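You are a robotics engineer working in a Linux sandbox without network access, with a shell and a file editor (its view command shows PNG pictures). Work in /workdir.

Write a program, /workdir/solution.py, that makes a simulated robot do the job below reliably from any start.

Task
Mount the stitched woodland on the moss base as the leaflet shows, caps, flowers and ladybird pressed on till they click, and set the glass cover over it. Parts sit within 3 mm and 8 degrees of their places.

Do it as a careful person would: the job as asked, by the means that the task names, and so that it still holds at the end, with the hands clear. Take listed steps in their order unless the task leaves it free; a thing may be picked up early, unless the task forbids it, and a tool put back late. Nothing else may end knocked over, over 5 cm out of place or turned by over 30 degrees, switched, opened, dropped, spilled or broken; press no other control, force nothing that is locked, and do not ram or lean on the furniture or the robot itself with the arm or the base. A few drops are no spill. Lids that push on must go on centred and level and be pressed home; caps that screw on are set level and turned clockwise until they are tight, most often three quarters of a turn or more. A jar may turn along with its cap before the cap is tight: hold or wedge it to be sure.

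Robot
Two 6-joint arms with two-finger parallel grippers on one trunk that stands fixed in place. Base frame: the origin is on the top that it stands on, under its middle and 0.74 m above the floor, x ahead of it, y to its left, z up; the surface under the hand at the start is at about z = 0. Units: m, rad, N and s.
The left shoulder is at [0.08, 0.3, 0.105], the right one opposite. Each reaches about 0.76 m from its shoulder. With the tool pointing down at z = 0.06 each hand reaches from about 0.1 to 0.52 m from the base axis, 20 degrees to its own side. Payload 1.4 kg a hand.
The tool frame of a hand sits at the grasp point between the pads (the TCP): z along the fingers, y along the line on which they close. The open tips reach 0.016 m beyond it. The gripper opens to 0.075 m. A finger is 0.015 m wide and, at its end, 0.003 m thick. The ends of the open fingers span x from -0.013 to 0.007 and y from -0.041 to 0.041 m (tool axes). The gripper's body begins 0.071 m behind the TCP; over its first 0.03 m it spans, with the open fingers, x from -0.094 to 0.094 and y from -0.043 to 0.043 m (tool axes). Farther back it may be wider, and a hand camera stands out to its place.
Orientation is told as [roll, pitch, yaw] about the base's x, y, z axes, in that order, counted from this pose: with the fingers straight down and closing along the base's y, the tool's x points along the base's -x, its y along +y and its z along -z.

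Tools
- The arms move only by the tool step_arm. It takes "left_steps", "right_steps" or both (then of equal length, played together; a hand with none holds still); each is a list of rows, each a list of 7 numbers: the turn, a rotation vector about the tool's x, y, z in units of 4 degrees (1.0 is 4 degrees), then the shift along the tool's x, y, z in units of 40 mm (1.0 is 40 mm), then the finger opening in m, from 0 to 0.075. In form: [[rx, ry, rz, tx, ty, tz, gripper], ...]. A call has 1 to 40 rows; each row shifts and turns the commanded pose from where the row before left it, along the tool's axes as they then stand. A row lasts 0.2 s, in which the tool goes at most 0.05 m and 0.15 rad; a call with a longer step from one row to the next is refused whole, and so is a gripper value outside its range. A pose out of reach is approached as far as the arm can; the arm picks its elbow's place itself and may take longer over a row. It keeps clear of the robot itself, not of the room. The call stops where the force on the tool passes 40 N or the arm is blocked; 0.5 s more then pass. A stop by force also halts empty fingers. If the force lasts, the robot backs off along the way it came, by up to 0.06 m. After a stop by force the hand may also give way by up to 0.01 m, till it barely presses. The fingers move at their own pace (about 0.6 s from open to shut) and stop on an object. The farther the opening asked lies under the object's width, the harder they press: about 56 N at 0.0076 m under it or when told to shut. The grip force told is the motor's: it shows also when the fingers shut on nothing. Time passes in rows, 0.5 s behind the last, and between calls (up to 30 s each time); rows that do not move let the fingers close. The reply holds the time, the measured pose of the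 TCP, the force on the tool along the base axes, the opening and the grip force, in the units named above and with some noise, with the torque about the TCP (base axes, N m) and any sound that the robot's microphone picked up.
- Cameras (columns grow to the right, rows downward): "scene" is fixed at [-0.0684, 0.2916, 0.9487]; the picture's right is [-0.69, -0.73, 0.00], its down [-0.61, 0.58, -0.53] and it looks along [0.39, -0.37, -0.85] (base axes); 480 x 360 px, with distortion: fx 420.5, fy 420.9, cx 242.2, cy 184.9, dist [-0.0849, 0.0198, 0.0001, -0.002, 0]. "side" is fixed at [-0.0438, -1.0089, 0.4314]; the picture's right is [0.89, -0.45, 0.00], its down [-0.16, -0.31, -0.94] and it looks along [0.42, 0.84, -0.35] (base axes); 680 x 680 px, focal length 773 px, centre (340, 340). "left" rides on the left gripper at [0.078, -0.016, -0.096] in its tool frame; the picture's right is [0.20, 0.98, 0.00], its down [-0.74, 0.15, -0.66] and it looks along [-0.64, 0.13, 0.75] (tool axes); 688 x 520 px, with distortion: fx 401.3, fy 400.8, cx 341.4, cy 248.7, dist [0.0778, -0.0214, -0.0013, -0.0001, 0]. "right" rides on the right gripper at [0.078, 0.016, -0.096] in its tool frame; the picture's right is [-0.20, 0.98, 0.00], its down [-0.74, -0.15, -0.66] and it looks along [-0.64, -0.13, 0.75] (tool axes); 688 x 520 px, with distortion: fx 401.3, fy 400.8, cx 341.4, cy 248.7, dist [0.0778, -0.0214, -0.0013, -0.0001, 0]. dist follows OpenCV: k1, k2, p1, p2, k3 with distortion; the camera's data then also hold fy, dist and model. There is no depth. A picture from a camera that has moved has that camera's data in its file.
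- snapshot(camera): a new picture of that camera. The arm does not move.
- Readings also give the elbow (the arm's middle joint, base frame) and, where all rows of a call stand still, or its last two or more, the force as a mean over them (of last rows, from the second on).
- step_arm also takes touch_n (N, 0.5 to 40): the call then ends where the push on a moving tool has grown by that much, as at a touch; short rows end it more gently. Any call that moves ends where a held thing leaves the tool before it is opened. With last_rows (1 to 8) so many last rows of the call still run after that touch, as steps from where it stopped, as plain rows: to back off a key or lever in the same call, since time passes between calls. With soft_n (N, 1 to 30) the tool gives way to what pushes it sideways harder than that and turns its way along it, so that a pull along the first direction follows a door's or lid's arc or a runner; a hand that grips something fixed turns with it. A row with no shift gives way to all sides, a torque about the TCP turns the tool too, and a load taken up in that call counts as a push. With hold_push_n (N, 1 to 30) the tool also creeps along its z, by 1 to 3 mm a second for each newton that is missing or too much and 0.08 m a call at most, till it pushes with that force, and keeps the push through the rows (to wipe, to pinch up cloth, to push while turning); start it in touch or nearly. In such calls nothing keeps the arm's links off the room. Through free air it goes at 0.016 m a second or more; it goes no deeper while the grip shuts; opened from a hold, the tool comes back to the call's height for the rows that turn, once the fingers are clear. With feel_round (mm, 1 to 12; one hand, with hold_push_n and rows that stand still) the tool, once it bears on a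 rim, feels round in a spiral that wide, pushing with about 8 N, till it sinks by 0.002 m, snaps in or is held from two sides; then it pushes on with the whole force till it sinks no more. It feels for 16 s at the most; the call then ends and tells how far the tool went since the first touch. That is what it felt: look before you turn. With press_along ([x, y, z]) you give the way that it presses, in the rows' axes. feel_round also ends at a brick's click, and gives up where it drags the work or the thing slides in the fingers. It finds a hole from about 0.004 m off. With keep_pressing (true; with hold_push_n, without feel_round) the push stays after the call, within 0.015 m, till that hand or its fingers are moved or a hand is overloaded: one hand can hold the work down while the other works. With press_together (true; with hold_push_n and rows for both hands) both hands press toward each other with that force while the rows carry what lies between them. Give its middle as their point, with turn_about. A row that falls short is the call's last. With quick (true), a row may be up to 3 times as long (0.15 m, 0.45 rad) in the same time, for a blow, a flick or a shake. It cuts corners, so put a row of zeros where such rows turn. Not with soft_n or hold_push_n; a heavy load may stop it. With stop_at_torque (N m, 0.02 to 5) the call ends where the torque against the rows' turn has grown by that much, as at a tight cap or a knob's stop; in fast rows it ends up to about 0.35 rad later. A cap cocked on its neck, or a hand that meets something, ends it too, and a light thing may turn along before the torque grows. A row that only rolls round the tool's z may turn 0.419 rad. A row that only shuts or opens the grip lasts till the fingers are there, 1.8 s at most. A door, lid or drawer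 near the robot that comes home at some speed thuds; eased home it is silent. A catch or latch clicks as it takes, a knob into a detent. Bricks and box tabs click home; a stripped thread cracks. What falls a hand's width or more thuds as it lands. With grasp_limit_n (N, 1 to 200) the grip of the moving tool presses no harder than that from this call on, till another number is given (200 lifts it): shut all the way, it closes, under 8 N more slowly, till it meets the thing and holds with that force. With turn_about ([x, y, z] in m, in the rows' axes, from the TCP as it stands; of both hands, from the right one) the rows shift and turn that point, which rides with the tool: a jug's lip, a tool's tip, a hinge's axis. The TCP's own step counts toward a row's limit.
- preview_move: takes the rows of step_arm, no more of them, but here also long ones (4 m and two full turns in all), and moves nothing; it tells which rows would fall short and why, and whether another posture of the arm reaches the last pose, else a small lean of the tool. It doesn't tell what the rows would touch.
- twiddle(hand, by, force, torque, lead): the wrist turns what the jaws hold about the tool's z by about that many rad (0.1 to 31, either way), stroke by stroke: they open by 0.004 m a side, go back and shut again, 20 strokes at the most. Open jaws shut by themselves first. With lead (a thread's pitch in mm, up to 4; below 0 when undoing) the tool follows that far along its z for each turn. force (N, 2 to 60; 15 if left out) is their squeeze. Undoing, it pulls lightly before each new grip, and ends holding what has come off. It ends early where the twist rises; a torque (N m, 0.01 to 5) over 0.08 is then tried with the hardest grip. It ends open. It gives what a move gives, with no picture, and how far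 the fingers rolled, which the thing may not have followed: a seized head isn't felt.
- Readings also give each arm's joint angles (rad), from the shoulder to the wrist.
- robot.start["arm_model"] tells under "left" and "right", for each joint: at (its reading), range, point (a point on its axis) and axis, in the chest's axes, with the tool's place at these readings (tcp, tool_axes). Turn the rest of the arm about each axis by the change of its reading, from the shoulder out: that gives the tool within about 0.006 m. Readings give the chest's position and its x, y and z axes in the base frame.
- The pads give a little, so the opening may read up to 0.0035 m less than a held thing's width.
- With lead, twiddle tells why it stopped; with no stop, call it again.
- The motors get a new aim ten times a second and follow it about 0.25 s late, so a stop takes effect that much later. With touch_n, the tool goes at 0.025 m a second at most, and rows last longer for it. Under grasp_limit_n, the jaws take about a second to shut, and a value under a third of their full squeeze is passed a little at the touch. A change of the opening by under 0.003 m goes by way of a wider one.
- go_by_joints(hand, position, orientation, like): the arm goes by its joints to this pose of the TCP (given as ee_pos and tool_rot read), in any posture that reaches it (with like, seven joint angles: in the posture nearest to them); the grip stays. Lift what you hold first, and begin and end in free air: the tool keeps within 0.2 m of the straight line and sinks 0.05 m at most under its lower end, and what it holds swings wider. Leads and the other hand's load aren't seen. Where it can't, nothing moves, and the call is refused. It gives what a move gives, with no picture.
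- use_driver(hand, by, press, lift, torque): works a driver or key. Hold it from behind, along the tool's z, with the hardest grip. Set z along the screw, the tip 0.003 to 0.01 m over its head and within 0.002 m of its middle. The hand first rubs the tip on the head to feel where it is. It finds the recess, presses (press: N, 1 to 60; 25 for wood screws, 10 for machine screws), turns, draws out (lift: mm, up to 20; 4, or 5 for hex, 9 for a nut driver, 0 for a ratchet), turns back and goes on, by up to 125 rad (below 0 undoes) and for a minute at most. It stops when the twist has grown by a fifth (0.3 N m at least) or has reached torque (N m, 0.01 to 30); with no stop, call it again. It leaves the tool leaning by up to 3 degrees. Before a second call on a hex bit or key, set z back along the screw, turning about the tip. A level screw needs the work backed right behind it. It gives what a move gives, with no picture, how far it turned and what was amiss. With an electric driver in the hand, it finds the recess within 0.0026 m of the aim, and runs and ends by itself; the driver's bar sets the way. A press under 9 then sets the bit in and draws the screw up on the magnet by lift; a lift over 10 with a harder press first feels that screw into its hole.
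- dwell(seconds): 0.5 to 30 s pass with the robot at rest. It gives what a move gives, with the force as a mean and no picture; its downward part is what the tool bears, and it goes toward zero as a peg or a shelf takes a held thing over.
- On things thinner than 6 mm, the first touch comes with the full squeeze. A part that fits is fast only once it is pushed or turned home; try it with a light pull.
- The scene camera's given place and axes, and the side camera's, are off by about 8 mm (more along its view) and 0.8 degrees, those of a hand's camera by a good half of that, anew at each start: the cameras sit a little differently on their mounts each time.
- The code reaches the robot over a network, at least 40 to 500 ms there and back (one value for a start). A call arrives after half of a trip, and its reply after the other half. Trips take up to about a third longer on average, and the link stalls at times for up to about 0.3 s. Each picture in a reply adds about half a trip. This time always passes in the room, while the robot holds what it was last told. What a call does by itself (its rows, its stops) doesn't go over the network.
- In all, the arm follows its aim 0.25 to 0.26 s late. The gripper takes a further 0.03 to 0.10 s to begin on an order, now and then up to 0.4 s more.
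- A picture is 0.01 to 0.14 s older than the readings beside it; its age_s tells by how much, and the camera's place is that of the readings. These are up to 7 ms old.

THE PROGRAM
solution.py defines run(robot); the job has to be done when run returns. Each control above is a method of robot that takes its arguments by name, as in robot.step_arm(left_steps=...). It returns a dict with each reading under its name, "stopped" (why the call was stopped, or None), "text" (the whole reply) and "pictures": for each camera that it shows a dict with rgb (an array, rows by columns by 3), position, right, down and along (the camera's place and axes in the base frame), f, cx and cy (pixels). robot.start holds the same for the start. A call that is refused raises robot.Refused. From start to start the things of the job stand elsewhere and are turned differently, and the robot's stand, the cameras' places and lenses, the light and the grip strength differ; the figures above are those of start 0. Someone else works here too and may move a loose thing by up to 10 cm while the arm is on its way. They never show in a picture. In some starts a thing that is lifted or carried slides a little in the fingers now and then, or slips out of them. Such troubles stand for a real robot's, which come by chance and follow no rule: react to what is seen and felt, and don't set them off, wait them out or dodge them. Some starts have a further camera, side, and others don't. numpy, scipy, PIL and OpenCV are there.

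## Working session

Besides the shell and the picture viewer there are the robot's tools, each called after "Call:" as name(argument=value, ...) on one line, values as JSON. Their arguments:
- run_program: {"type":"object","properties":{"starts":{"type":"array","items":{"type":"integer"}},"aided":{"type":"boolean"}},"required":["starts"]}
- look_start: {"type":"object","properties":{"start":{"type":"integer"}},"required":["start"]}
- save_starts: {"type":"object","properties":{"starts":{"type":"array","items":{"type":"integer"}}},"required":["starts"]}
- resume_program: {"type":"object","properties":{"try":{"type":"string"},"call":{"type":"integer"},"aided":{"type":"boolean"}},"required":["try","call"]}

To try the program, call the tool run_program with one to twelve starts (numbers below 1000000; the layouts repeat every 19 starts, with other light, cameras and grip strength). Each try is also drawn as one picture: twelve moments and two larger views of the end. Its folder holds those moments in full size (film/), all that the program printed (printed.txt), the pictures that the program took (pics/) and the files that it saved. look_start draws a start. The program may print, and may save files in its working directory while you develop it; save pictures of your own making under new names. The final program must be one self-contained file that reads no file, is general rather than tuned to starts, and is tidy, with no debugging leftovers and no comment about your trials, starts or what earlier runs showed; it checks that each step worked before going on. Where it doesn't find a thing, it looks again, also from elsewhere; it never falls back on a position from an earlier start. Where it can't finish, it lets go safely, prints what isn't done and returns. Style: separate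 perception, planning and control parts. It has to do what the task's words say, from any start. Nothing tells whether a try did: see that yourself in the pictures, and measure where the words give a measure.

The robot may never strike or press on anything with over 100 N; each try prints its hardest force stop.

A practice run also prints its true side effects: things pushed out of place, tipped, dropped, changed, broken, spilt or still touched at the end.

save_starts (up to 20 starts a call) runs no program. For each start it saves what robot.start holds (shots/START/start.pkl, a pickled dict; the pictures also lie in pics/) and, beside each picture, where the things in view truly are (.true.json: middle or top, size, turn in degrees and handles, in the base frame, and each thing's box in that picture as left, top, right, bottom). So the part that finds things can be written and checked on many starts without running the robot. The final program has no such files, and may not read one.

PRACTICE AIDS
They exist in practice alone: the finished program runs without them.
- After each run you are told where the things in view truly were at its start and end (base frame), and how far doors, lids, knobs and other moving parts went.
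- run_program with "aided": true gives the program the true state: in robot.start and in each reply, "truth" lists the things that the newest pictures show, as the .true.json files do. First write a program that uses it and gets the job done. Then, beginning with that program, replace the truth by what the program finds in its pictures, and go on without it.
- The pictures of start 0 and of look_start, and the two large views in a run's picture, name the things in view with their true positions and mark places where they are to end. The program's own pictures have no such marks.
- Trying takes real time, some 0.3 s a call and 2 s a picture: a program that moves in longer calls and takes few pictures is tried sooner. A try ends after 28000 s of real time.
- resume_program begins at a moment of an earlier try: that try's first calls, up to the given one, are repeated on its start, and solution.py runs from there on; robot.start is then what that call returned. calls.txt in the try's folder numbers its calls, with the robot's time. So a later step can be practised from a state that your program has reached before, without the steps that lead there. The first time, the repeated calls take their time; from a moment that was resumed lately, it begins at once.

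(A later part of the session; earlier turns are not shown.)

```bash
cd /workdir && cat src/00_head.py src/10_geometry.py src/20_arm_model.py src/30_kit.py src/35_scene.py
```

```text
"""Mounts the stitched woodland on its moss base and sets the glass cover over it.

The file is in six parts: geometry, models of the robot and the kit, perception, planning,
control, and the job itself.  Lengths are in metres, angles in radians, poses are 4x4 matrices.
"""
import base64
import io
import itertools
import zlib
from contextlib import suppress
from dataclasses import dataclass, field, replace
from functools import cached_property, lru_cache

import cv2
import numpy as np
from numpy.lib.stride_tricks import sliding_window_view
from scipy.ndimage import distance_transform_edt
from scipy.sparse.csgraph import dijkstra
from scipy.spatial import ConvexHull
from scipy.spatial.distance import cdist

# =============================================================================================
# Geometry
# =============================================================================================

MM = 1e-3
DEG = np.pi / 180
X, Y, Z = np.eye(3)
norm = np.linalg.norm


def unit(v):
    return v / np.maximum(norm(v, axis=-1, keepdims=True), 1e-12)


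def wrap(angle):
    return (angle + np.pi) % (2 * np.pi) - np.pi


def shift(v):
    """Pure translation(s)."""
    v = np.asarray(v, float)
    pose = np.tile(np.eye(4), v.shape[:-1] + (1, 1))
    pose[..., :3, 3] = v
    return pose


def _axis_turn(i, j, angle):
    angle = np.asarray(angle, float)
    pose = np.tile(np.eye(4), angle.shape + (1, 1))
    pose[..., i, i] = pose[..., j, j] = np.cos(angle)
    pose[..., j, i] = np.sin(angle)
    pose[..., i, j] = -pose[..., j, i]
    return pose


def turn_x(angle):
    return _axis_turn(1, 2, angle)


def turn_y(angle):
    return _axis_turn(2, 0, angle)


def turn_z(angle):
    return _axis_turn(0, 1, angle)


def turn(vector):
    """Pure rotation from a rotation vector."""
    pose = np.eye(4)
    pose[:3, :3] = cv2.Rodrigues(np.array(vector, float))[0]
    return pose


def turn_vector(pose):
    return cv2.Rodrigues(np.ascontiguousarray(pose[:3, :3]))[0].ravel()


def turn_onto(a, b):
    """The shortest rotation that takes direction a to direction b."""
    axis = np.cross(a, b)
    angle = np.arctan2(norm(axis), a @ b)
    if norm(axis) < 1e-9:
        axis = np.cross(a, X if abs(a[0]) < 0.9 else Y)
    return turn(unit(axis) * angle)


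def angle_between(a, b):
    return np.arccos(np.clip(np.sum(unit(a) * unit(b), -1), -1, 1))


def inverse(pose):
    out = np.zeros_like(pose)
    out[..., :3, :3] = np.swapaxes(pose[..., :3, :3], -1, -2)
    out[..., :3, 3:] = -out[..., :3, :3] @ pose[..., :3, 3:]
    out[..., 3, 3] = 1
    return out


def apply(pose, points):
    """Transforms a point or an (n, 3) array of points by a pose or a batch of poses."""
    points = np.asarray(points)
    if points.ndim == 1:
        return pose[..., :3, :3] @ points + pose[..., :3, 3]
    return points @ np.swapaxes(pose[..., :3, :3], -1, -2) + pose[..., None, :3, 3]


def about(point, rotation):
    """A rotation whose axis passes through the point."""
    return shift(point) @ rotation @ shift(-np.asarray(point, float))


def heading(pose):
    return np.arctan2(pose[..., 1, 0], pose[..., 0, 0])


def least_squares(residuals, start, rounds=8, step=1e-4):
    """Damped Gauss-Newton with numeric derivatives, for unknowns scaled to about one."""
    x = np.array(start, float)
    r = residuals(x)
    for _ in range(rounds):
        slope = np.stack([(residuals(x + d) - r) / step for d in np.eye(len(x)) * step], 1)
        move = -np.linalg.solve(slope.T @ slope + 1e-9 * np.eye(len(x)), slope.T @ r)
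        for share in (1.0, 0.3, 0.1):
            trial = residuals(x + share * move)
            if trial @ trial < r @ r:
                break
        else:
            break
        gain = r @ r - trial @ trial
        x, r = x + share * move, trial
        if gain < 1e-3:
            break
    return x


def soften(residual, scale):
    """Reshapes residuals so that their squares follow a Cauchy loss, which discounts outliers."""
    return np.sign(residual) * scale * np.sqrt(np.log1p((residual / scale) ** 2))


# =============================================================================================
# Models: the arms
# =============================================================================================

SIDES = {"left": 1, "right": -1}
UPPER_ARM, FOREARM, WRIST_LINK = 0.264, np.array([0.245, 0.0, 0.060]), 0.074
SHOULDER_OFFSET = 0.02
WRIST_TO_TOOL = turn_y(np.pi / 2) @ shift([0.044, 0.0, 0.1664])
TOOL_DOWN = turn_y(np.pi)
FULL_OPENING = 0.075

# Joints, alike for both arms: swivel, shoulder, elbow, wrist pitch, wrist yaw, roll.
JOINT_LOW = np.array([-2.58, -1.535, 0.035, -1.535, -1.535, -2.059])
JOINT_HIGH = np.array([2.58, 2.059, 3.054, 1.535, 1.535, 2.059])

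CAMERA_MOUNT = {1: shift([0.0783, -0.01625, -0.09625]) @ turn([-0.5993, -0.4881, 1.3047]),
                -1: shift([0.0783, 0.01625, -0.09625]) @ turn([-0.5150, -0.6328, 1.6903])}


def swivel_point(side):
    return np.array([0.06, 0.3 * side, 0.105])


def link_frames(side, q):
    """Frames of upper arm, forearm, wrist link and tool for joint angles q (may be a batch)."""
    q = np.moveaxis(np.asarray(q, float), -1, 0)
    upper = shift(swivel_point(side)) @ turn_z(q[0]) @ shift(X * SHOULDER_OFFSET) @ turn_y(q[1])
    fore = upper @ shift(Z * UPPER_ARM) @ turn_y(q[2] - np.pi / 2)
    wrist = fore @ shift(FOREARM) @ turn_y(q[3])
    tool = wrist @ shift(X * WRIST_LINK) @ turn_z(q[4]) @ turn_x(q[5]) @ WRIST_TO_TOOL
    return upper, fore, wrist, tool


def forward(side, q):
    return link_frames(side, q)[3]


def backward(side, tool):
    """Elbow-up joint angles for tool pose(s); NaN where the arm is too short."""
    flange = tool @ inverse(WRIST_TO_TOOL)
    w = flange[..., :3, 3] - swivel_point(side)
    swivel = np.arctan2(w[..., 1], w[..., 0])
    local = turn_z(-swivel) @ flange
    yaw = np.arcsin(np.clip(local[..., 1, 0], -1, 1))
    pitch = np.arctan2(-local[..., 2, 0], local[..., 0, 0])
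    rest = turn_z(-yaw) @ turn_y(-pitch) @ local
    roll = np.arctan2(rest[..., 2, 1], rest[..., 1, 1])
    out = np.hypot(w[..., 0], w[..., 1]) - SHOULDER_OFFSET - WRIST_LINK * np.cos(pitch)
    up = w[..., 2] + WRIST_LINK * np.sin(pitch)
    fore = norm(FOREARM)
    cosine = (out ** 2 + up ** 2 - UPPER_ARM ** 2 - fore ** 2) / (2 * UPPER_ARM * fore)
    bend = np.arccos(np.where(abs(cosine) < 1, cosine, np.nan))
    shoulder = np.arctan2(out, up) - np.arctan2(fore * np.sin(bend),
                                                UPPER_ARM + fore * np.cos(bend))
    elbow = bend + np.arctan2(FOREARM[2], FOREARM[0])
    return np.stack([swivel, shoulder, elbow, pitch - shoulder - elbow + np.pi / 2, yaw, roll], -1)


def gravity_torques(q):
    """Torque of the arm's own weight about each joint, in N m."""
    upper, fore, wrist, tool = link_frames(1, q)
    centre = apply(wrist, X * WRIST_LINK)
    weights = [(13.7, apply(upper, Z * UPPER_ARM / 2)), (9.8, apply(fore, FOREARM / 2)),
               (4.6, apply(wrist, [0.0555, 0, 0.05])), (10.8, apply(tool, [-0.0376, 0, -0.1187]))]
    hinges = [(frame[..., :3, 3], frame[..., :3, 1]) for frame in (upper, fore, wrist)]
    hinges.append((centre, wrist[..., :3, 2]))
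    torques = np.zeros(np.shape(q))
    for j, (point, axis) in enumerate(hinges):
        moment = sum(weight * (place - point) for weight, place in weights[j:])
        torques[..., j + 1] = axis[..., 1] * moment[..., 0] - axis[..., 0] * moment[..., 1]
    return torques


class Kinematics:
    """Where a hand and its camera truly are, given the motors' angles.

    The errors are joint offsets, sag under gravity, a shift and lean of the whole arm, and the
    camera's seat on its mount.  They are given in units of their expected spread.
    """

    USUAL = MM * np.r_[[0] * 6,  1.1, 2, 6, 13,  0, 0, -4,  0, -17.5,  0, 0, -1,  0, 0, 0]
    SPREAD = MM * np.r_[15, 10, 40, 35, 30, 45,  0.6, 4, 5, 5,  3, 3, 2,  3, 4,  4, 3, 4,  4, 4, 4]

    def __init__(self, side, errors=None):
        self.side = side
        self.errors = np.zeros(len(self.SPREAD)) if errors is None else errors
        e = self.USUAL + self.errors * self.SPREAD
        self.offsets = e[:6]
        self.sag = np.r_[0, e[6:10], 0]
        self.stand = shift(e[10:13]) @ about(swivel_point(side), turn([e[13], e[14], 0]))
        self.mount = shift(e[15:18]) @ CAMERA_MOUNT[side] @ turn(e[18:21])

    def frames(self, q, torques=None):
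        torques = gravity_torques(q) if torques is None else torques
        angles = q + self.offsets + self.sag * torques
        return [self.stand @ frame for frame in link_frames(self.side, angles)]

    def tool(self, q, torques=None):
        return self.frames(q, torques)[3]

    def motors(self, tool):
        """Motor angles that bring the tool to the pose(s); NaN where it is out of reach."""
        angles = backward(self.side, inverse(self.stand) @ tool) - self.offsets
        q = angles - self.sag * gravity_torques(angles)
        return angles - self.sag * gravity_torques(q)


def joint_room(q):
    """How far the joints are from their ends and from singular postures; negative if beyond."""
    wrist = apply(link_frames(1, q)[2], X * WRIST_LINK) - swivel_point(1)
    outward = wrist[..., 0] * np.cos(q[..., 0]) + wrist[..., 1] * np.sin(q[..., 0])
    room = np.minimum(q - JOINT_LOW, JOINT_HIGH - q).min(-1)
    return np.nan_to_num(np.minimum(room, np.minimum(q[..., 2] - 0.5, 4 * outward - 0.2)), nan=-1.0)


def jacobian(side, q, point):
    """How a point given in the tool's frame moves with each joint."""
    moved = apply(forward(side, q + np.eye(6) * 1e-5), point)
    return (moved - apply(forward(side, q), point)).T / 1e-5


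# The robot's bulk, as balls (x, y, z, radius).  A finger's y counts from its gripping face.
FINGER_BALLS = MM * np.array([
    [5, 1.6, 14.5, 1.7], [-2, 1.6, 14.5, 1.7], [4, 2.5, 7, 2.7], [-2, 2.5, 7, 2.7],
    [-8, 2.5, 7, 2.7], [3, 3.5, -2, 3.7], [-6, 3.5, -2, 3.7], [-15, 3.5, -2, 3.7],
    [2, 4.5, -13, 5], [-11, 4.5, -13, 5], [-24, 4.5, -13, 5], [0, 7, -26, 7.5], [-16, 7, -26, 7.5],
    [-33, 7, -26, 7.5], [-3, 11, -42, 11], [-24, 11, -42, 11], [-46, 11, -42, 11],
    [-4, 15, -60, 15], [-32, 15, -60, 15], [-60, 15, -54, 15], [-86, 15, -60, 15]])
PALM_BALLS = MM * np.array(
    [[x, y, -78, 18] for x in (-8, -44, -82) for y in (-33, -11, 11, 33)]
    + [[-44, 0, z, 35] for z in (-105, -135, -166, -195)]
    + [[x, 0, -119, 13] for x in (0, 20, 40, 60)])
LINK_BALLS = (np.array([[0, 0, z, 0.05] for z in np.linspace(0.12, UPPER_ARM, 4)]),
              np.array([[x, 0, FOREARM[2], 0.046] for x in np.linspace(0.03, FOREARM[0], 6)]),
              np.array([[0.03, 0, 0.035, 0.04], [0.065, 0, 0.075, 0.048]]))


def hand_balls(side, opening):
    finger = FINGER_BALLS + [0, opening / 2, 0, 0]
    camera = [0.086, -0.016 * side, -0.107, 0.024]
    return np.vstack([finger, finger * [1, -1, 1, 1], PALM_BALLS, camera])


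def placed(pose, balls):
    """Balls moved by a pose or by a batch of poses."""
    centres = apply(pose, balls[:, :3])
    return np.concatenate([centres, np.broadcast_to(balls[:, 3:], centres.shape[:-1] + (1,))], -1)


def ball_gaps(balls, others):
    """For each of the balls, its gap to the nearest of the others."""
    squares = (np.sum(balls[..., :3] ** 2, -1)[..., None] + np.sum(others[:, :3] ** 2, -1)
               - 2 * balls[..., :3] @ others[:, :3].T)
    return (np.sqrt(np.maximum(squares, 0)) - others[:, 3]).min(-1) - balls[..., 3]


def self_gap(side, q):
    """The gap between a hand and its own upper arm."""
    upper, _, _, tool = link_frames(side, q)
    balls = hand_balls(side, FULL_OPENING / 2)
    x, y, z = np.moveaxis(apply(inverse(upper) @ tool, balls[:, :3]), -1, 0)
    distance = np.sqrt(x ** 2 + y ** 2 + (z - np.clip(z, 0, UPPER_ARM)) ** 2)
    return (distance - 0.05 - balls[:, 3]).min(-1)


# =============================================================================================
# Models: the kit
# =============================================================================================

# The base's frame lies on the moss, x to the right and y to the back as seen from its name plate.
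BASE_HEIGHT, PLINTH_HEIGHT, HOLDER_HEIGHT = 0.034, 0.018, 0.018
BASE_RADIUS, MOSS_RADIUS, COVER_RADIUS = 0.106, 0.089, 0.094
SOCKETS = MM * np.array([[-50.2, 8.4, 0], [-55.7, -41.3, 0], [0.2, 32.7, 0], [-23.1, -20.1, 0],
                         [17.6, -18.7, 0], [59.1, -1.5, 0], [41.7, -52.3, 0], [-45.1, 52.1, 0],
                         [44.3, 45.1, 0], [-10.3, -58.7, 0]])
FIRST_SLOT = 7
HOLDER_SIZE = np.array([0.226, 0.270])
PEG_LENGTH = 12 * MM

MATERIALS = ("other", "table", "holder", "base", "robot", "knob", "brass", "wood", "stalk", "stem",
             "collar", "dark frond", "light frond", "nut", "husk", "shell", "snail", "red", "brown",
             "yellow", "ladybird", "calyx", "white", "blue")
MATERIAL = {name: index for index, name in enumerate(MATERIALS)}
OTHER, TABLE, HOLDER, BASE, ROBOT = range(5)


def lathe(material, *profile):
    """A convex, round piece from (radius, z) pairs in mm."""
    angles = np.arange(24) * np.pi / 12
    return MATERIAL[material], MM * np.array([[r * np.cos(a), r * np.sin(a), z]
                                              for r, z in profile for a in angles])


def slab(material, *corners):
    """A convex piece from (x, y, z) corners in mm, mirrored in y."""
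    return MATERIAL[material], MM * np.array([[x, s * y, z] for x, y, z in corners for s in (1, -1)])


def block(material, *corners):
    """A convex piece from (x, y, z) corners in mm, mirrored in x and y."""
    return slab(material, *[(s * x, y, z) for x, y, z in corners for s in (1, -1)])


def dome(material, radius, wall, height):
    return lathe(material, (radius, 0), *[(radius * np.cos(a), wall + (height - wall) * np.sin(a))
                                          for a in np.linspace(0, np.pi / 2, 7)])


@dataclass(eq=False)
class Shape:
    """A stack of convex pieces (material, corners); its frame is at its foot, with z up."""
    kind: str
    pieces: list

    @cached_property
    def corners(self):
        return np.vstack([corners for _, corners in self.pieces])

    @cached_property
    def height(self):
        return self.corners[:, 2].max()

    @property
    def middle(self):
        return Z * self.height / 2

    @property
    def has_peg(self):
        return self.pieces[0][0] == MATERIAL["wood"]

    @property
    def is_round(self):
        return self.kind not in ("fern", "snail")

    @cached_property
    def rests(self):
        """The ways in which the shape can rest on level ground, the upright one first."""
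        tilts = {"fern": [0, 93], "snail": [0, 90, -90], "acorn": [0, 92], "stalk": [0, 93],
                 "stem": [0, 90], "cover": [0], "flower": [0, 66, 170]}.get(self.kind, [0, 90, 180])
        turns = turn_x(np.array(tilts) * DEG)
        return shift(-Z * apply(turns, self.corners)[..., 2:].min(1)) @ turns

    @cached_property
    def hulls(self):
        return [ConvexHull(corners) for _, corners in self.pieces]

    def gaps(self, balls):
        """How far at least each ball, given in the shape's frame, is from the shape."""
        return np.min([(balls[:, :3] @ hull.equations[:, :3].T + hull.equations[:, 3]).max(1)
                       for hull in self.hulls], 0) - balls[:, 3]

    @cached_property
    def balls(self):
        """A few balls that together fill the shape and stand out from it only a little."""
        balls = []
        for (_, corners), hull in zip(self.pieces, self.hulls):
            pitch = max(1.5 * MM, (hull.volume / 900) ** (1 / 3))
            axes = [np.linspace(low, high, 2 * int((high - low) / pitch / 2) + 3)
                    for low, high in zip(corners.min(0), corners.max(0))]
            points = np.vstack([np.stack(np.meshgrid(*axes), -1).reshape(-1, 3), corners])
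            depth = -(points @ hull.equations[:, :3].T + hull.equations[:, 3]).max(1)
            points, radii = points[depth > -1e-6], depth[depth > -1e-6] + 0.6 * pitch
            covers = cdist(points, points) < radii[:, None] + 0.6 * pitch
            while covers.size:
                best = covers.sum(1).argmax()
                balls.append([*points[best], radii[best]])
                covers = covers[:, ~covers[best]]
        return np.array(balls)


ROUND_PEG = lathe("wood", (3, 0), (4, 1), (4, 12))
FLAT_PEG = block("wood", (6.2, 1.8, 0), (7, 2.5, 0.8), (7, 2.5, 12))


def stud(height):
    return lathe("wood", (3, height - 7), (3, height - 1), (2.1, height))


def stalk_shape(height):
    return Shape("stalk", [ROUND_PEG, lathe("stalk", (8.3, 12), (8.5, 14), (8.2, 17), (6.7, 25)),
                           lathe("stalk", (6.7, 25), (6.5, height - 7)), stud(height)])


def stem_shape(height):
    return Shape("stem", [ROUND_PEG, lathe("stem", (7, 12), (7, 15), (4.9, 18)),
                          lathe("stem", (4.9, 18), (4.9, height - 11)),
                          lathe("stem", (4.9, height - 11), (6.6, height - 8.7), (6.6, height - 7)),
                          stud(height)])


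def fern_shape(frond, height):
    return Shape("fern", [
        FLAT_PEG,
        block("collar", (8.2, 4.2, 12), (10, 4.4, 13.7), (8.4, 6, 13.7), (10, 4.4, 22.6),
              (8.4, 6, 22.6), (8.2, 4.2, 24.3)),
        block(frond, (2.5, 2, 24.3), (8, 2.5, 31), (15, 0.5, 35), (2.5, 2.3, height - 6),
              (1, 1, height))])


def acorn_shape():
    return Shape("acorn", [ROUND_PEG, lathe("husk", (6.2, 12), (9.7, 17), (9.7, 24)),
                           lathe("nut", (8.4, 24), (8.4, 32), (6.3, 38.8), (1.2, 42))])


def snail_shape():
    return Shape("snail", [
        FLAT_PEG,
        slab("snail", (-20, 0.5, 14), (-14, 2, 12), (-13, 4.5, 14.7), (-10, 2, 18), (0, 4, 12),
             (0, 7, 15.3), (4, 3, 19), (14, 3, 12), (14, 5.6, 15.3), (15, 2.5, 18), (20, 1.5, 15.3)),
        slab("shell", (-11.7, 3.5, 26), (-10.8, 3.5, 30), (-8, 3.5, 33.7), (-3.5, 3.3, 35.8),
             (2, 3.3, 34.8), (5.8, 3.3, 31.3), (7.3, 3.3, 27.5), (-1, 3.3, 20), (-4.5, 3.5, 19),
             (-8.5, 3.5, 19.8), (-11, 3.5, 22.3), (-7, 6.7, 23), (-7, 6.7, 29), (0, 6.7, 31),
             (3, 6.7, 27))])


def cap_shape(colour, radius, height, *more):
    return Shape("cap", [dome(colour, radius, 8, height), *more])


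def flower_shape(colour):
    return Shape("flower", [lathe("calyx", (8.7, 0), (12, 10.5)),
                            lathe(colour, (12, 10.5), (14.3, 12.5), (11, 14.5), (3.5, 17))])


def ladybird_shape():
    return Shape("ladybird", [lathe("ladybird", (9, 0), (9, 7.5), (7.6, 10.3), (4.5, 12.6),
                                    (0, 13.3))])


def cover_shape():
    return Shape("cover", [dome("other", 95, 90, 148),
                           lathe("knob", (9, 156), (13.5, 160), (13.5, 177), (8, 181))])


@dataclass(eq=False)
class Part:
    name: str
    shape: Shape
    seat: object = None              # a socket's index, or the name of the part it is pressed on
    pose: np.ndarray = None
    mounted: bool = False
    failures: int = 0

    @property
    def middle(self):
        return apply(self.pose, self.shape.middle)


def make_kit():
    """The parts in the order of the leaflet."""
    return [Part("inner acorn", acorn_shape(), 3), Part("outer acorn", acorn_shape(), 6),
            Part("snail", snail_shape(), 9),
            Part("short stalk", stalk_shape(45), 4), Part("medium stalk", stalk_shape(65), 0),
            Part("tall stalk", stalk_shape(87), 2),
            Part("tall fern", fern_shape("dark frond", 99), 7),
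            Part("short fern", fern_shape("light frond", 81), 8),
            Part("short stem", stem_shape(53), 1), Part("tall stem", stem_shape(79), 5),
            Part("yellow cap", cap_shape("yellow", 17, 17.5), "short stalk"),
            Part("white flower", flower_shape("white"), "short stem"),
            Part("brown cap", cap_shape("brown", 21, 20), "medium stalk"),
            Part("blue flower", flower_shape("blue"), "tall stem"),
            Part("red cap", cap_shape("red", 26, 23, lathe("brass", (2.2, 23), (2.2, 26.2), (1.4, 27))),
                 "tall stalk"),
            Part("ladybird", ladybird_shape(), "red cap"),
            Part("cover", cover_shape())]


# =============================================================================================
# Models: the scene as it is believed to be
# =============================================================================================

# The raster on which things that are not of the kit are mapped.
CLUTTER_CORNER, CLUTTER_PITCH, CLUTTER_CELLS = np.array([-0.2, -1.1, 0.0]), 0.01, (115, 220, 45)


@dataclass(eq=False)
class Hand:
    """The state of one arm."""
    name: str
    kinematics: Kinematics
    q: np.ndarray = None
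    opening: float = FULL_OPENING
    load: Part = None
    hold: np.ndarray = None          # the load's pose in the tool's frame
    grip: object = None              # the Grip in which it took the load
    drift: np.ndarray = field(default_factory=lambda: np.eye(4))     # its error against the base
    balance: np.ndarray = None       # the colour gains of its camera

    @property
    def side(self):
        return SIDES[self.name]

    @property
    def tool(self):
        return self.kinematics.tool(self.q)

    def balls(self, q):
        """The bulk of hand, load and arm at the joint angles q (may be a batch)."""
        *links, tool = self.kinematics.frames(q)
        balls = [placed(tool, hand_balls(self.side, self.opening))]
        if self.load is not None:
            balls.append(placed(tool @ self.hold, self.load.shape.balls))
        return np.concatenate(balls + list(map(placed, links, LINK_BALLS)), -2)


def prism_distance(outside, above):
    """Distance to an upright solid, from how far points are outside its outline and over it."""
    return np.where((outside > 0) & (above > 0), np.hypot(outside, above),
                    np.maximum(outside, above))


class Scene:
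    def __init__(self):
        self.hands = {name: Hand(name, Kinematics(side)) for name, side in SIDES.items()}
        self.parts = make_kit()
        self.base = None
        self.holder = None
        self.clutter = None
        self.sought = list(self.parts)

    def other(self, hand):
        return self.hands["left" if hand.name == "right" else "right"]

    def part(self, name):
        return next(part for part in self.parts if part.name == name)

    def bearer(self, part):
        """The part onto which this one is pressed, if any."""
        return self.part(part.seat) if isinstance(part.seat, str) else None

    def seat(self, part):
        """The pose in which the part is to end."""
        bearer = self.bearer(part)
        if bearer:
            return bearer.pose @ shift(Z * bearer.shape.pieces[-1][1][:, 2].min())
        if part.seat is None:
            return self.base @ shift(Z * (PLINTH_HEIGHT - BASE_HEIGHT))
        return self.base @ shift(SOCKETS[part.seat] - Z * PEG_LENGTH)

    def resting(self):
        """The parts whose place is known and that no hand holds."""
        loads = [hand.load for hand in self.hands.values()]
        return [part for part in self.parts if part.pose is not None and part not in loads]

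    def is_taken(self, shape, pose):
        """Whether a shape at the pose would lie deep in a part whose place is known."""
        balls = placed(pose, shape.balls)
        return any(ball_gaps(balls, placed(part.pose, part.shape.balls)).min()
                   < (-0.03 if "cover" in (shape.kind, part.shape.kind) else -8 * MM)
                   for part in self.resting())

    def set_clutter(self, heights):
        levels = np.arange(CLUTTER_CELLS[2]) * CLUTTER_PITCH
        free = levels >= heights[..., None]
        self.clutter = ((distance_transform_edt(free) - 1) * CLUTTER_PITCH).astype(np.float32)

    def outside_holder(self, points):
        local = abs(apply(inverse(self.holder), points)[..., :2]) - HOLDER_SIZE / 2
        return prism_distance(local[..., 0], local[..., 1])

    def table_room(self, points):
        """How far points on the table are from the base and the holder."""
        room = norm(points[..., :2] - self.base[:2, 3], axis=-1) - BASE_RADIUS
        return room if self.holder is None else np.minimum(room, self.outside_holder(points))

    def ground_distance(self, points):
        """How far points are from the table, the base and the holder."""
        gap = z = points[..., 2]
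        if self.base is not None:
            radius = norm(points[..., :2] - self.base[:2, 3], axis=-1)
            gap = np.minimum(gap, prism_distance(radius - MOSS_RADIUS, z - BASE_HEIGHT))
            gap = np.minimum(gap, prism_distance(radius - BASE_RADIUS, z - PLINTH_HEIGHT))
        if self.holder is not None:
            gap = np.minimum(gap, prism_distance(self.outside_holder(points), z - HOLDER_HEIGHT))
        return gap

    def fixed_distance(self, points):
        """How far points are from the robot's stand, the clutter and where sought parts may be."""
        x, y, z = np.moveaxis(points, -1, 0)
        feet = prism_distance(np.hypot(x - 0.06, abs(y) - 0.3) - 0.05, z - 0.10)
        mast = np.hypot(x + 0.32 * np.maximum(z - 0.06, 0), y) - np.where(z < 0.08, 0.045, 0.035)
        plates = prism_distance(prism_distance(abs(x - 0.06) - 0.042, abs(abs(y) - 0.3) - 0.106),
                                z - 0.026)
        gap = np.minimum(plates, np.minimum(feet, mast))
        unseen = [part.shape.height for part in self.sought if part.pose is None]
        if unseen:
            off_feet = np.hypot(x - 0.06, abs(y) - 0.3)
            gap = np.minimum(gap, z - np.minimum(max(unseen) + 0.01, off_feet + 0.03))
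        return np.minimum(gap, self.clutter_distance(points))

    def clutter_distance(self, points):
        cells = np.rint((points - CLUTTER_CORNER) / CLUTTER_PITCH).astype(int)
        index = np.ravel_multi_index(np.moveaxis(cells, -1, 0), CLUTTER_CELLS, mode="clip")
        return self.clutter.ravel()[index]
```

```bash
cd /workdir && cat src/38_segmenter.py src/40_views.py src/45_calibration.py
```

```text
# =============================================================================================
# Perception: a small convolutional network that tells the material at each place of a picture
# =============================================================================================

SEGMENTER_SHAPES = ((9, 12, 24), (1, 96, 32), (9, 32, 32), (1, 128, 48), (9, 48, 48), (9, 48, 48),
                    (1, 192, 40), (9, 40, 40), (9, 40, 40), (1, 40, 48), (9, 48, 48), (9, 48, 32),
                    (9, 32, 32), (9, 32, 24), (9, 24, 32), (1, 32, 24))


@lru_cache
def segmenter_layers():
    """Weights (taps, inputs, outputs) and biases of each layer."""
    stream = io.BytesIO(zlib.decompress(base64.b85decode("".join(SEGMENTER_WEIGHTS.split()))))
    layers = []
    for shape in SEGMENTER_SHAPES:
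        scale, bias = np.frombuffer(stream.read(4 * shape[2]), "<f2").astype("f4").reshape(2, -1)
        weights = np.frombuffer(stream.read(np.prod(shape)), np.int8).reshape(shape)
        layers.append((weights * scale, bias))
    return layers


def colour_balance(pictures):
    """Gains that give the wooden table, which fills most of the pictures, a standard colour."""
    pixels = np.vstack([rgb[::8, ::8].reshape(-1, 3) for rgb in pictures]) + 1.0
    hues, hue = np.log(pixels[:, :2] / pixels[:, 1:]), (0.16, 0.28)
    for reach in (0.15, 0.07, 0.04, 0.04):
        wooden = (norm(hues - hue, axis=1) < reach) & (pixels[:, 0] > 110)
        hue = np.median(hues[wooden], 0)
    return np.float32((180, 153, 117) / np.median(pixels[wooden], 0))


def convolve(image, weights, bias):
    if len(weights) == 1:
        return image @ weights[0] + bias
    windows = sliding_window_view(np.pad(image, ((1, 1), (1, 1), (0, 0))), (3, 3, image.shape[2]))
    result = np.empty(image.shape[:2] + bias.shape, np.float32)
    for row, out in zip(windows, result):
        np.add(row.reshape(len(row), -1) @ weights.reshape(-1, len(bias)), bias, out=out)
    return result


def segment(rgb):
    """The two likeliest materials of each 2x2 block of pixels, and their shares (of 255)."""
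    layers = iter(segmenter_layers())

    def layer(image):
        image = convolve(image, *next(layers))
        return np.maximum(image, 0, out=image)

    def refine(image):
        return np.add(image, layer(image), out=image)

    def halve(image):
        rows, columns = image.shape[0] // 2, image.shape[1] // 2
        return image.reshape(rows, 2, columns, -1).swapaxes(1, 2).reshape(rows, columns, -1)

    def double(image):
        return image.repeat(2, 1).repeat(2, 0)

    height, width = rgb.shape[:2]
    padded = np.pad(rgb, ((0, -height % 16), (0, -width % 16), (0, 0)), "edge").astype(np.float32)
    opponents = np.float32([[0.6, 3, 0], [0.6, -3, 3], [0.6, 0, -3]])
    fine = layer(halve((np.log(padded + 16) - 4.8) @ opponents))
    medium = refine(layer(halve(fine)))
    coarse = refine(refine(layer(halve(medium))))
    coarse += double(layer(refine(refine(layer(halve(coarse))))))
    medium += double(layer(refine(coarse)))
    fine += double(layer(refine(medium)))
    odds = convolve(layer(fine), *next(layers))[:height // 2, :width // 2]
    labels = [odds.argmax(-1, keepdims=True)]
    odds -= np.take_along_axis(odds, labels[0], -1)
    total = np.exp(np.maximum(odds, -30, out=odds), out=odds) @ np.ones((len(MATERIALS), 1), "f4")
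    np.put_along_axis(odds, labels[0], 0, -1)
    labels.append(odds.argmax(-1, keepdims=True))
    shares = [255 / total, 255 / total * np.take_along_axis(odds, labels[1], -1)]
    return np.array(labels, np.uint8)[..., 0], np.rint(shares).astype(np.uint8)[..., 0]


# =============================================================================================
# Perception: pictures
# =============================================================================================

class View:
    """A picture of a hand's camera, with the motors' angles and the camera's estimated pose."""

    def __init__(self, hand, picture, opening, balance=None):
        self.hand, self.opening, self.rgb, self.balance = hand, opening, picture["rgb"], balance
        self.doubt = 0.7             # how far off the pose may be, in pixels
        self.size = np.array(self.rgb.shape[1::-1])
        self.focal = np.array([picture["f"], picture.get("fy", picture["f"])])
        self.centre = np.array([picture["cx"], picture["cy"]])
        self.distortion = np.array(picture.get("dist", np.zeros(5)), float)
        u, _, vt = np.linalg.svd(np.array([picture[k] for k in ("right", "down", "along")]).T)
        self.pose = shift(picture["position"])
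        self.pose[:3, :3] = u @ vt
        self.q = backward(SIDES[hand], self.pose @ inverse(CAMERA_MOUNT[SIDES[hand]]))

    @property
    def eye(self):
        return self.pose[:3, 3]

    def project(self, points, pose=None):
        """Pixels at which world points appear."""
        pose = self.pose if pose is None else pose
        local = (points - pose[:3, 3]) @ pose[:3, :3]
        flat = np.where(local[..., 2:] > MM, local[..., :2] / np.maximum(local[..., 2:], MM), 9.0)
        k1, k2, p1, p2 = self.distortion[:4]
        r2 = np.minimum(np.sum(flat ** 2, -1, keepdims=True), 2.0)
        tangential = np.array([p2, p1])
        gain = 1 + r2 * (k1 + k2 * r2) + 2 * (flat @ tangential)[..., None]
        return (flat * gain + r2 * tangential) * self.focal + self.centre

    def bearings(self, pixels):
        """Unit directions, in the camera's own axes, of the rays through (n, 2) pixels."""
        flat = ((np.reshape(pixels, (-1, 1, 2)) - self.centre) / self.focal).astype(float)
        if not len(flat):
            return np.zeros((0, 3))
        flat = cv2.undistortPoints(flat, np.eye(3), self.distortion)[:, 0]
        return unit(np.c_[flat, np.ones(len(flat))])

    def rays(self, pixels):
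        return self.bearings(pixels) @ self.pose[:3, :3].T

    def on_level(self, pixels, height):
        """Where the rays through the pixels meet a level plane."""
        rays = self.rays(pixels)
        return self.eye + rays * (height - self.eye[2]) / np.minimum(rays[:, 2:], -1e-3)

    def contains(self, pixels, border=2):
        inside = (pixels > border) & (pixels < self.size - 1 - border)
        return inside[..., 0] & inside[..., 1]

    @cached_property
    def segments(self):
        return segment(np.minimum(self.rgb * self.balance, 255))

    def shed(self):
        """Keeps only the materials of the picture, which take far less memory."""
        self.segments, self.rgb = self.segments, None
        return self

    @property
    def labels(self):
        return self.segments[0][0]

    def material_at(self, pixels):
        """The likeliest material at the pixels; beyond the picture, as if the robot hid it."""
        cells = np.clip(pixels + 0.5, 0, self.size - 1).astype(int) // 2
        return np.where(self.contains(pixels), self.labels[cells[..., 1], cells[..., 0]], ROBOT)

    def share(self, materials, pixels):
        """How much of the picture at each pixel is of the material given for it."""
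        labels, shares = (maps.reshape(2, -1) for maps in self.segments)
        fine, cell = np.modf(np.clip((pixels - 0.5) / 2, 0, self.size / 2 - 1.001))
        columns, total = self.size[0] // 2, 0
        corner = (cell[..., 1] * columns + cell[..., 0]).astype(int)
        for i, j in itertools.product((0, 1), (0, 1)):
            at = corner + i + j * columns
            weight = abs(1 - i - fine[..., 0]) * abs(1 - j - fine[..., 1])
            total = total + weight * (shares[:, at] * (labels[:, at] == materials)).max(0)
        return total / 255

    @cached_property
    def blobs(self):
        """For each material of the parts, the middles of its patches, in pixels."""
        found = {}
        for material in range(ROBOT + 1, len(MATERIALS)):
            mask = (self.labels == material).astype(np.uint8)
            _, _, stats, middles = cv2.connectedComponentsWithStats(mask)
            found[material] = 2 * middles[1:][stats[1:, cv2.CC_STAT_AREA] >= 10] + 0.5
        return found


def sample(image, pixels):
    """The image's values at a 2-D array of fractional pixels."""
    return cv2.remap(image, pixels.astype(np.float32), None, cv2.INTER_LINEAR,
                     borderMode=cv2.BORDER_REPLICATE)


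def square_grid(half, pitch):
    """Points of a square raster in the plane z = 0."""
    ticks = np.arange(-round(half / pitch), round(half / pitch) + 1) * pitch
    return np.stack(np.broadcast_arrays(ticks[None], ticks[:, None], 0.0), -1)


def best_match(image, template):
    """Correlation and sub-pixel offset from the image's middle of the template's best match."""
    scores = cv2.matchTemplate(image, template, cv2.TM_CCOEFF_NORMED)
    _, best, _, (i, j) = cv2.minMaxLoc(scores)
    if not (0 < i < scores.shape[1] - 1 and 0 < j < scores.shape[0] - 1):
        return -1.0, np.zeros(2)
    before, after = scores[[j, j - 1], [i - 1, i]], scores[[j, j + 1], [i + 1, i]]
    fine = 0.5 * (before - after) / np.minimum(before - 2 * best + after, -1e-9)
    return best, np.array([i, j]) + fine - (np.array(scores.shape[::-1]) - 1) / 2


# =============================================================================================
# Perception: landmarks, and the calibration of the arms from them
# =============================================================================================

FINGER_TIP = np.array([5.0, 1.7, 13.5]) * MM


def finger_tips(opening):
    """Where the two finger tips that the camera sees are, in the tool's frame."""
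    return (FINGER_TIP + Y * opening / 2) * np.array([[1, 1, 1], [1, -1, 1]])


def find_finger_tips(view):
    """Pixels of the tips of the dark fingers, which point up in the picture."""
    grey = view.rgb.mean(-1).astype(np.float32)
    tips = view.project(finger_tips(view.opening), CAMERA_MOUNT[SIDES[view.hand]])
    for tip in tips:
        for size, darkness in ((120, 0.3), (30, 0.5)):
            patch = cv2.resize(cv2.getRectSubPix(grey, (size, size), tuple(tip)), None,
                               fx=4, fy=4, interpolation=cv2.INTER_CUBIC)
            dark, light = np.percentile(patch, 3), np.median(patch[:2 * size])
            mask = patch <= dark + darkness * (light - dark)
            _, labels, stats, _ = cv2.connectedComponentsWithStats(mask.astype(np.uint8))
            rows, columns = np.nonzero(labels == 1 + np.argmax(stats[1:, cv2.CC_STAT_AREA]))
            tip += (np.array([columns[:1600].mean(), rows[:1600].mean()]) + 0.5) / 4 - size / 2
    return tips


def nudged(pose, change):
    """The pose after a small shift (mm) and turn (degrees) along its own axes."""
    step = turn(change[3:] * DEG)
    step[:3, 3] = change[:3] * MM
    return pose @ step


def resect(view, points, pixels, doubt):
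    """The camera pose near the view's own from which the points appear at the pixels."""
    def residuals(change):
        miss = view.project(points, nudged(view.pose, change)) - pixels
        return np.r_[soften(miss.ravel() / 0.2, doubt), change / doubt * [1, 1, 1, 4, 4, 4]]

    return nudged(view.pose, least_squares(residuals, np.zeros(6), rounds=20))


@lru_cache
def rim_template(slot):
    """The light rim of a round socket or of a slot, as seen from above."""
    x, y, _ = np.moveaxis(square_grid(12, 0.25), -1, 0)
    away = np.hypot(x, y) - 5.5
    if slot:
        away = np.minimum(np.hypot(np.maximum(abs(x) - 8.3, 0), abs(y) - 4.4),
                          np.hypot(x + 8.3, np.maximum(abs(y) - 4.4, 0)))
    return np.exp(-away ** 2).astype(np.float32)


def match_socket_pattern(spots):
    """Turn and shift, as complex numbers, that lay the sockets on the spots, or None."""
    spots, sockets = spots[:, 0] + 1j * spots[:, 1], SOCKETS[:, 0] + 1j * SOCKETS[:, 1]
    i, j = np.nonzero(~np.eye(len(spots), dtype=bool))
    a, b = np.triu_indices(len(sockets), 1)
    gain = (spots[i] - spots[j])[:, None] / (sockets[a] - sockets[b])
    offset = spots[i, None] - gain * sockets[a]
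    likely = abs(np.log(abs(gain))) < 0.2
    if not likely.any():
        return None
    gain, offset = gain[likely], offset[likely]
    miss = abs((gain[:, None] * sockets + offset[:, None])[..., None] - spots).min(-1)
    score = np.maximum(1 - (miss / (6 * MM)) ** 2, 0).sum(-1)
    best = np.argmax(score)
    return (gain[best], offset[best]) if score[best] > 5.3 else None


def find_sockets(view, near):
    """Finds the empty base: its rough pose, and which sockets show at which pixels; or None."""
    grid = square_grid(0.15, MM) + [near[0], near[1], BASE_HEIGHT]
    green = sample(view.rgb[..., 1], view.project(grid))
    dark = green < 0.5 * np.percentile(green[110:190, 110:190], 70)
    _, _, stats, middles = cv2.connectedComponentsWithStats(dark.astype(np.uint8), connectivity=4)
    holes = (stats[:, cv2.CC_STAT_AREA] > 30) & (stats[:, 2:4].max(1) < 22)
    match = match_socket_pattern(middles[holes][:30] * MM + grid[0, 0, :2])
    if match is None:
        return None
    gain, offset = match
    base = shift([offset.real, offset.imag, BASE_HEIGHT]) @ turn_z(np.angle(gain))
    pixels = view.project(apply(base, SOCKETS * abs(gain)))
    seen = np.ones(len(SOCKETS), bool)
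    pale = view.rgb[..., 0].astype(np.float32) + view.rgb[..., 2]
    for search in (5 * MM, 3 * MM, 2 * MM):
        pose = resect(view, apply(base, SOCKETS[seen]), pixels[seen], 15.0)
        for k, socket in enumerate(SOCKETS):
            window = view.project(apply(base, socket + square_grid(12 * MM + search, MM / 4)), pose)
            patch = sample(pale, window)
            score, move = best_match(np.maximum(patch - np.median(patch), 0),
                                     rim_template(k >= FIRST_SLOT))
            seen[k] = score > 0.7 and view.contains(window).all()
            pixels[k] = view.project(apply(base, socket + np.r_[move, 0] * MM / 4), pose)
    return (base, np.flatnonzero(seen), pixels[seen]) if seen.sum() >= 5 else None


def find_features(view):
    """Distinct spots of a picture outside the fingers: their bearings and descriptions."""
    grey = cv2.cvtColor(view.rgb, cv2.COLOR_RGB2GRAY)
    free = cv2.erode(np.uint8(view.labels != ROBOT), np.ones((9, 9))).repeat(2, 0).repeat(2, 1)
    spots, descriptions = cv2.SIFT_create(500, contrastThreshold=0.03).detectAndCompute(grey, free)
    if not spots:
        return np.zeros((0, 3)), np.zeros((0, 128), np.float32)
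    return view.bearings(np.array([spot.pt for spot in spots]) - 0.25), unit(np.sqrt(descriptions))


def ray_gaps(eyes_a, rays_a, eyes_b, rays_b):
    """For pairs of rays: the angle by which they miss each other, and where they come closest."""
    across = np.cross(rays_a, rays_b)
    sine = np.maximum(norm(across, axis=-1), 1e-6)
    between = eyes_b - eyes_a
    along_a = np.sum(np.cross(between, rays_b) * across, -1) / sine ** 2
    along_b = np.sum(np.cross(between, rays_a) * across, -1) / sine ** 2
    gap = np.sum(between * across, -1) / sine
    return gap / np.maximum(np.hypot(along_a, along_b), 0.1), eyes_a + rays_a * along_a[:, None]


def match_features(views):
    """Rows of (view a, bearing in a, view b, bearing in b) for spots that two views share."""
    features = [find_features(view) for view in views]
    rows = [np.zeros((0, 8))]
    for a, b in itertools.combinations(range(len(views)), 2):
        (bearings_a, words_a), (bearings_b, words_b) = features[a], features[b]
        if min(len(words_a), len(words_b)) < 2:
            continue
        unlike = 1 - words_a @ words_b.T
        first, second = np.partition(unlike, 1, axis=1)[:, :2].T
        in_a, in_b = bearings_a, bearings_b[unlike.argmin(1)]
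        rays_a, rays_b = in_a @ views[a].pose[:3, :3].T, in_b @ views[b].pose[:3, :3].T
        gap, point = ray_gaps(views[a].eye, rays_a, views[b].eye, rays_b)
        good = np.flatnonzero((first < 0.6 * second) & (first < 0.08) & (abs(gap) < 0.025)
                              & (abs(point[:, 2] - 0.1) < 0.14)
                              & (angle_between(rays_a, rays_b) > 0.1))
        if len(good) >= 3:
            good = good[::1 + len(good) // 12]
            rows.append(np.c_[np.full(len(good), a), in_a[good], np.full(len(good), b), in_b[good]])
    return np.concatenate(rows)


class Calibration:
    """Estimates the errors of both arms and the pose of the base from what the cameras saw."""

    def __init__(self):
        self.arms = {hand: Kinematics(side) for hand, side in SIDES.items()}
        self.base = None
        self.views, self.tips, self.sockets = [], [], []
        self.matches = np.zeros((0, 8))

    def add(self, view, near):
        """Takes in a view, and the sockets in it of the base, which is near the point."""
        self.views.append(view)
        found = find_sockets(view, near) if view.contains(view.project(near)) else None
        if found:
            self.base = found[0]
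            self.sockets.append((view, *found[1:]))

    def sightings(self, hand):
        return sum(view.hand == hand for view, _, _ in self.sockets)

    def finish(self, tip_views):
        """Fits the errors to the sockets and finger tips, and then to all spots that views share."""
        self.tips = [(view, find_finger_tips(view)) for view in tip_views]
        self.solve(50)
        self.solve(1.5)
        self.matches = match_features(self.views)
        self.solve(4)
        self.solve(1.2)

    def camera_pose(self, view):
        return self.arms[view.hand].tool(view.q) @ self.arms[view.hand].mount

    def solve(self, tolerance):
        """Refits; misses over the tolerance (pixels) count less."""
        hands = np.array([view.hand for view in self.views])
        q = np.array([view.q for view in self.views])
        torques = gravity_torques(q)
        a, b = self.matches[:, 0].astype(int), self.matches[:, 4].astype(int)
        base_before = self.base

        def unpack(x):
            arms = {hand: Kinematics(SIDES[hand], errors)
                    for hand, errors in zip(SIDES, np.split(x[3:], 2))}
            return arms, base_before @ shift([x[0] / 100, x[1] / 100, 0]) @ turn_z(x[2] / 20)

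        def misses(x):
            arms, base = unpack(x)
            poses = np.zeros((len(q), 4, 4))
            for hand, arm in arms.items():
                own = hands == hand
                poses[own] = arm.tool(q[own], torques[own]) @ arm.mount
            sockets = [view.project(apply(base, SOCKETS[seen]), poses[self.views.index(view)])
                       - pixels for view, seen, pixels in self.sockets]
            tips = [view.project(finger_tips(view.opening), arms[view.hand].mount) - pixels
                    for view, pixels in self.tips]
            gaps, _ = ray_gaps(
                poses[a, :3, 3], np.einsum("nij,nj->ni", poses[a, :3, :3], self.matches[:, 1:4]),
                poses[b, :3, 3], np.einsum("nij,nj->ni", poses[b, :3, :3], self.matches[:, 5:]))
            return np.concatenate(sockets).ravel(), np.ravel(tips), gaps * self.views[0].focal[0]

        def residuals(x):
            sockets, tips, gaps = misses(x)
            return np.r_[soften(np.r_[sockets, gaps], tolerance), 4 * soften(tips, tolerance), x]

        x = least_squares(residuals, np.r_[0, 0, 0, self.arms["left"].errors,
                                           self.arms["right"].errors], rounds=12)
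        self.arms, self.base = unpack(x)
        for view in self.views:
            view.pose = self.camera_pose(view)
```

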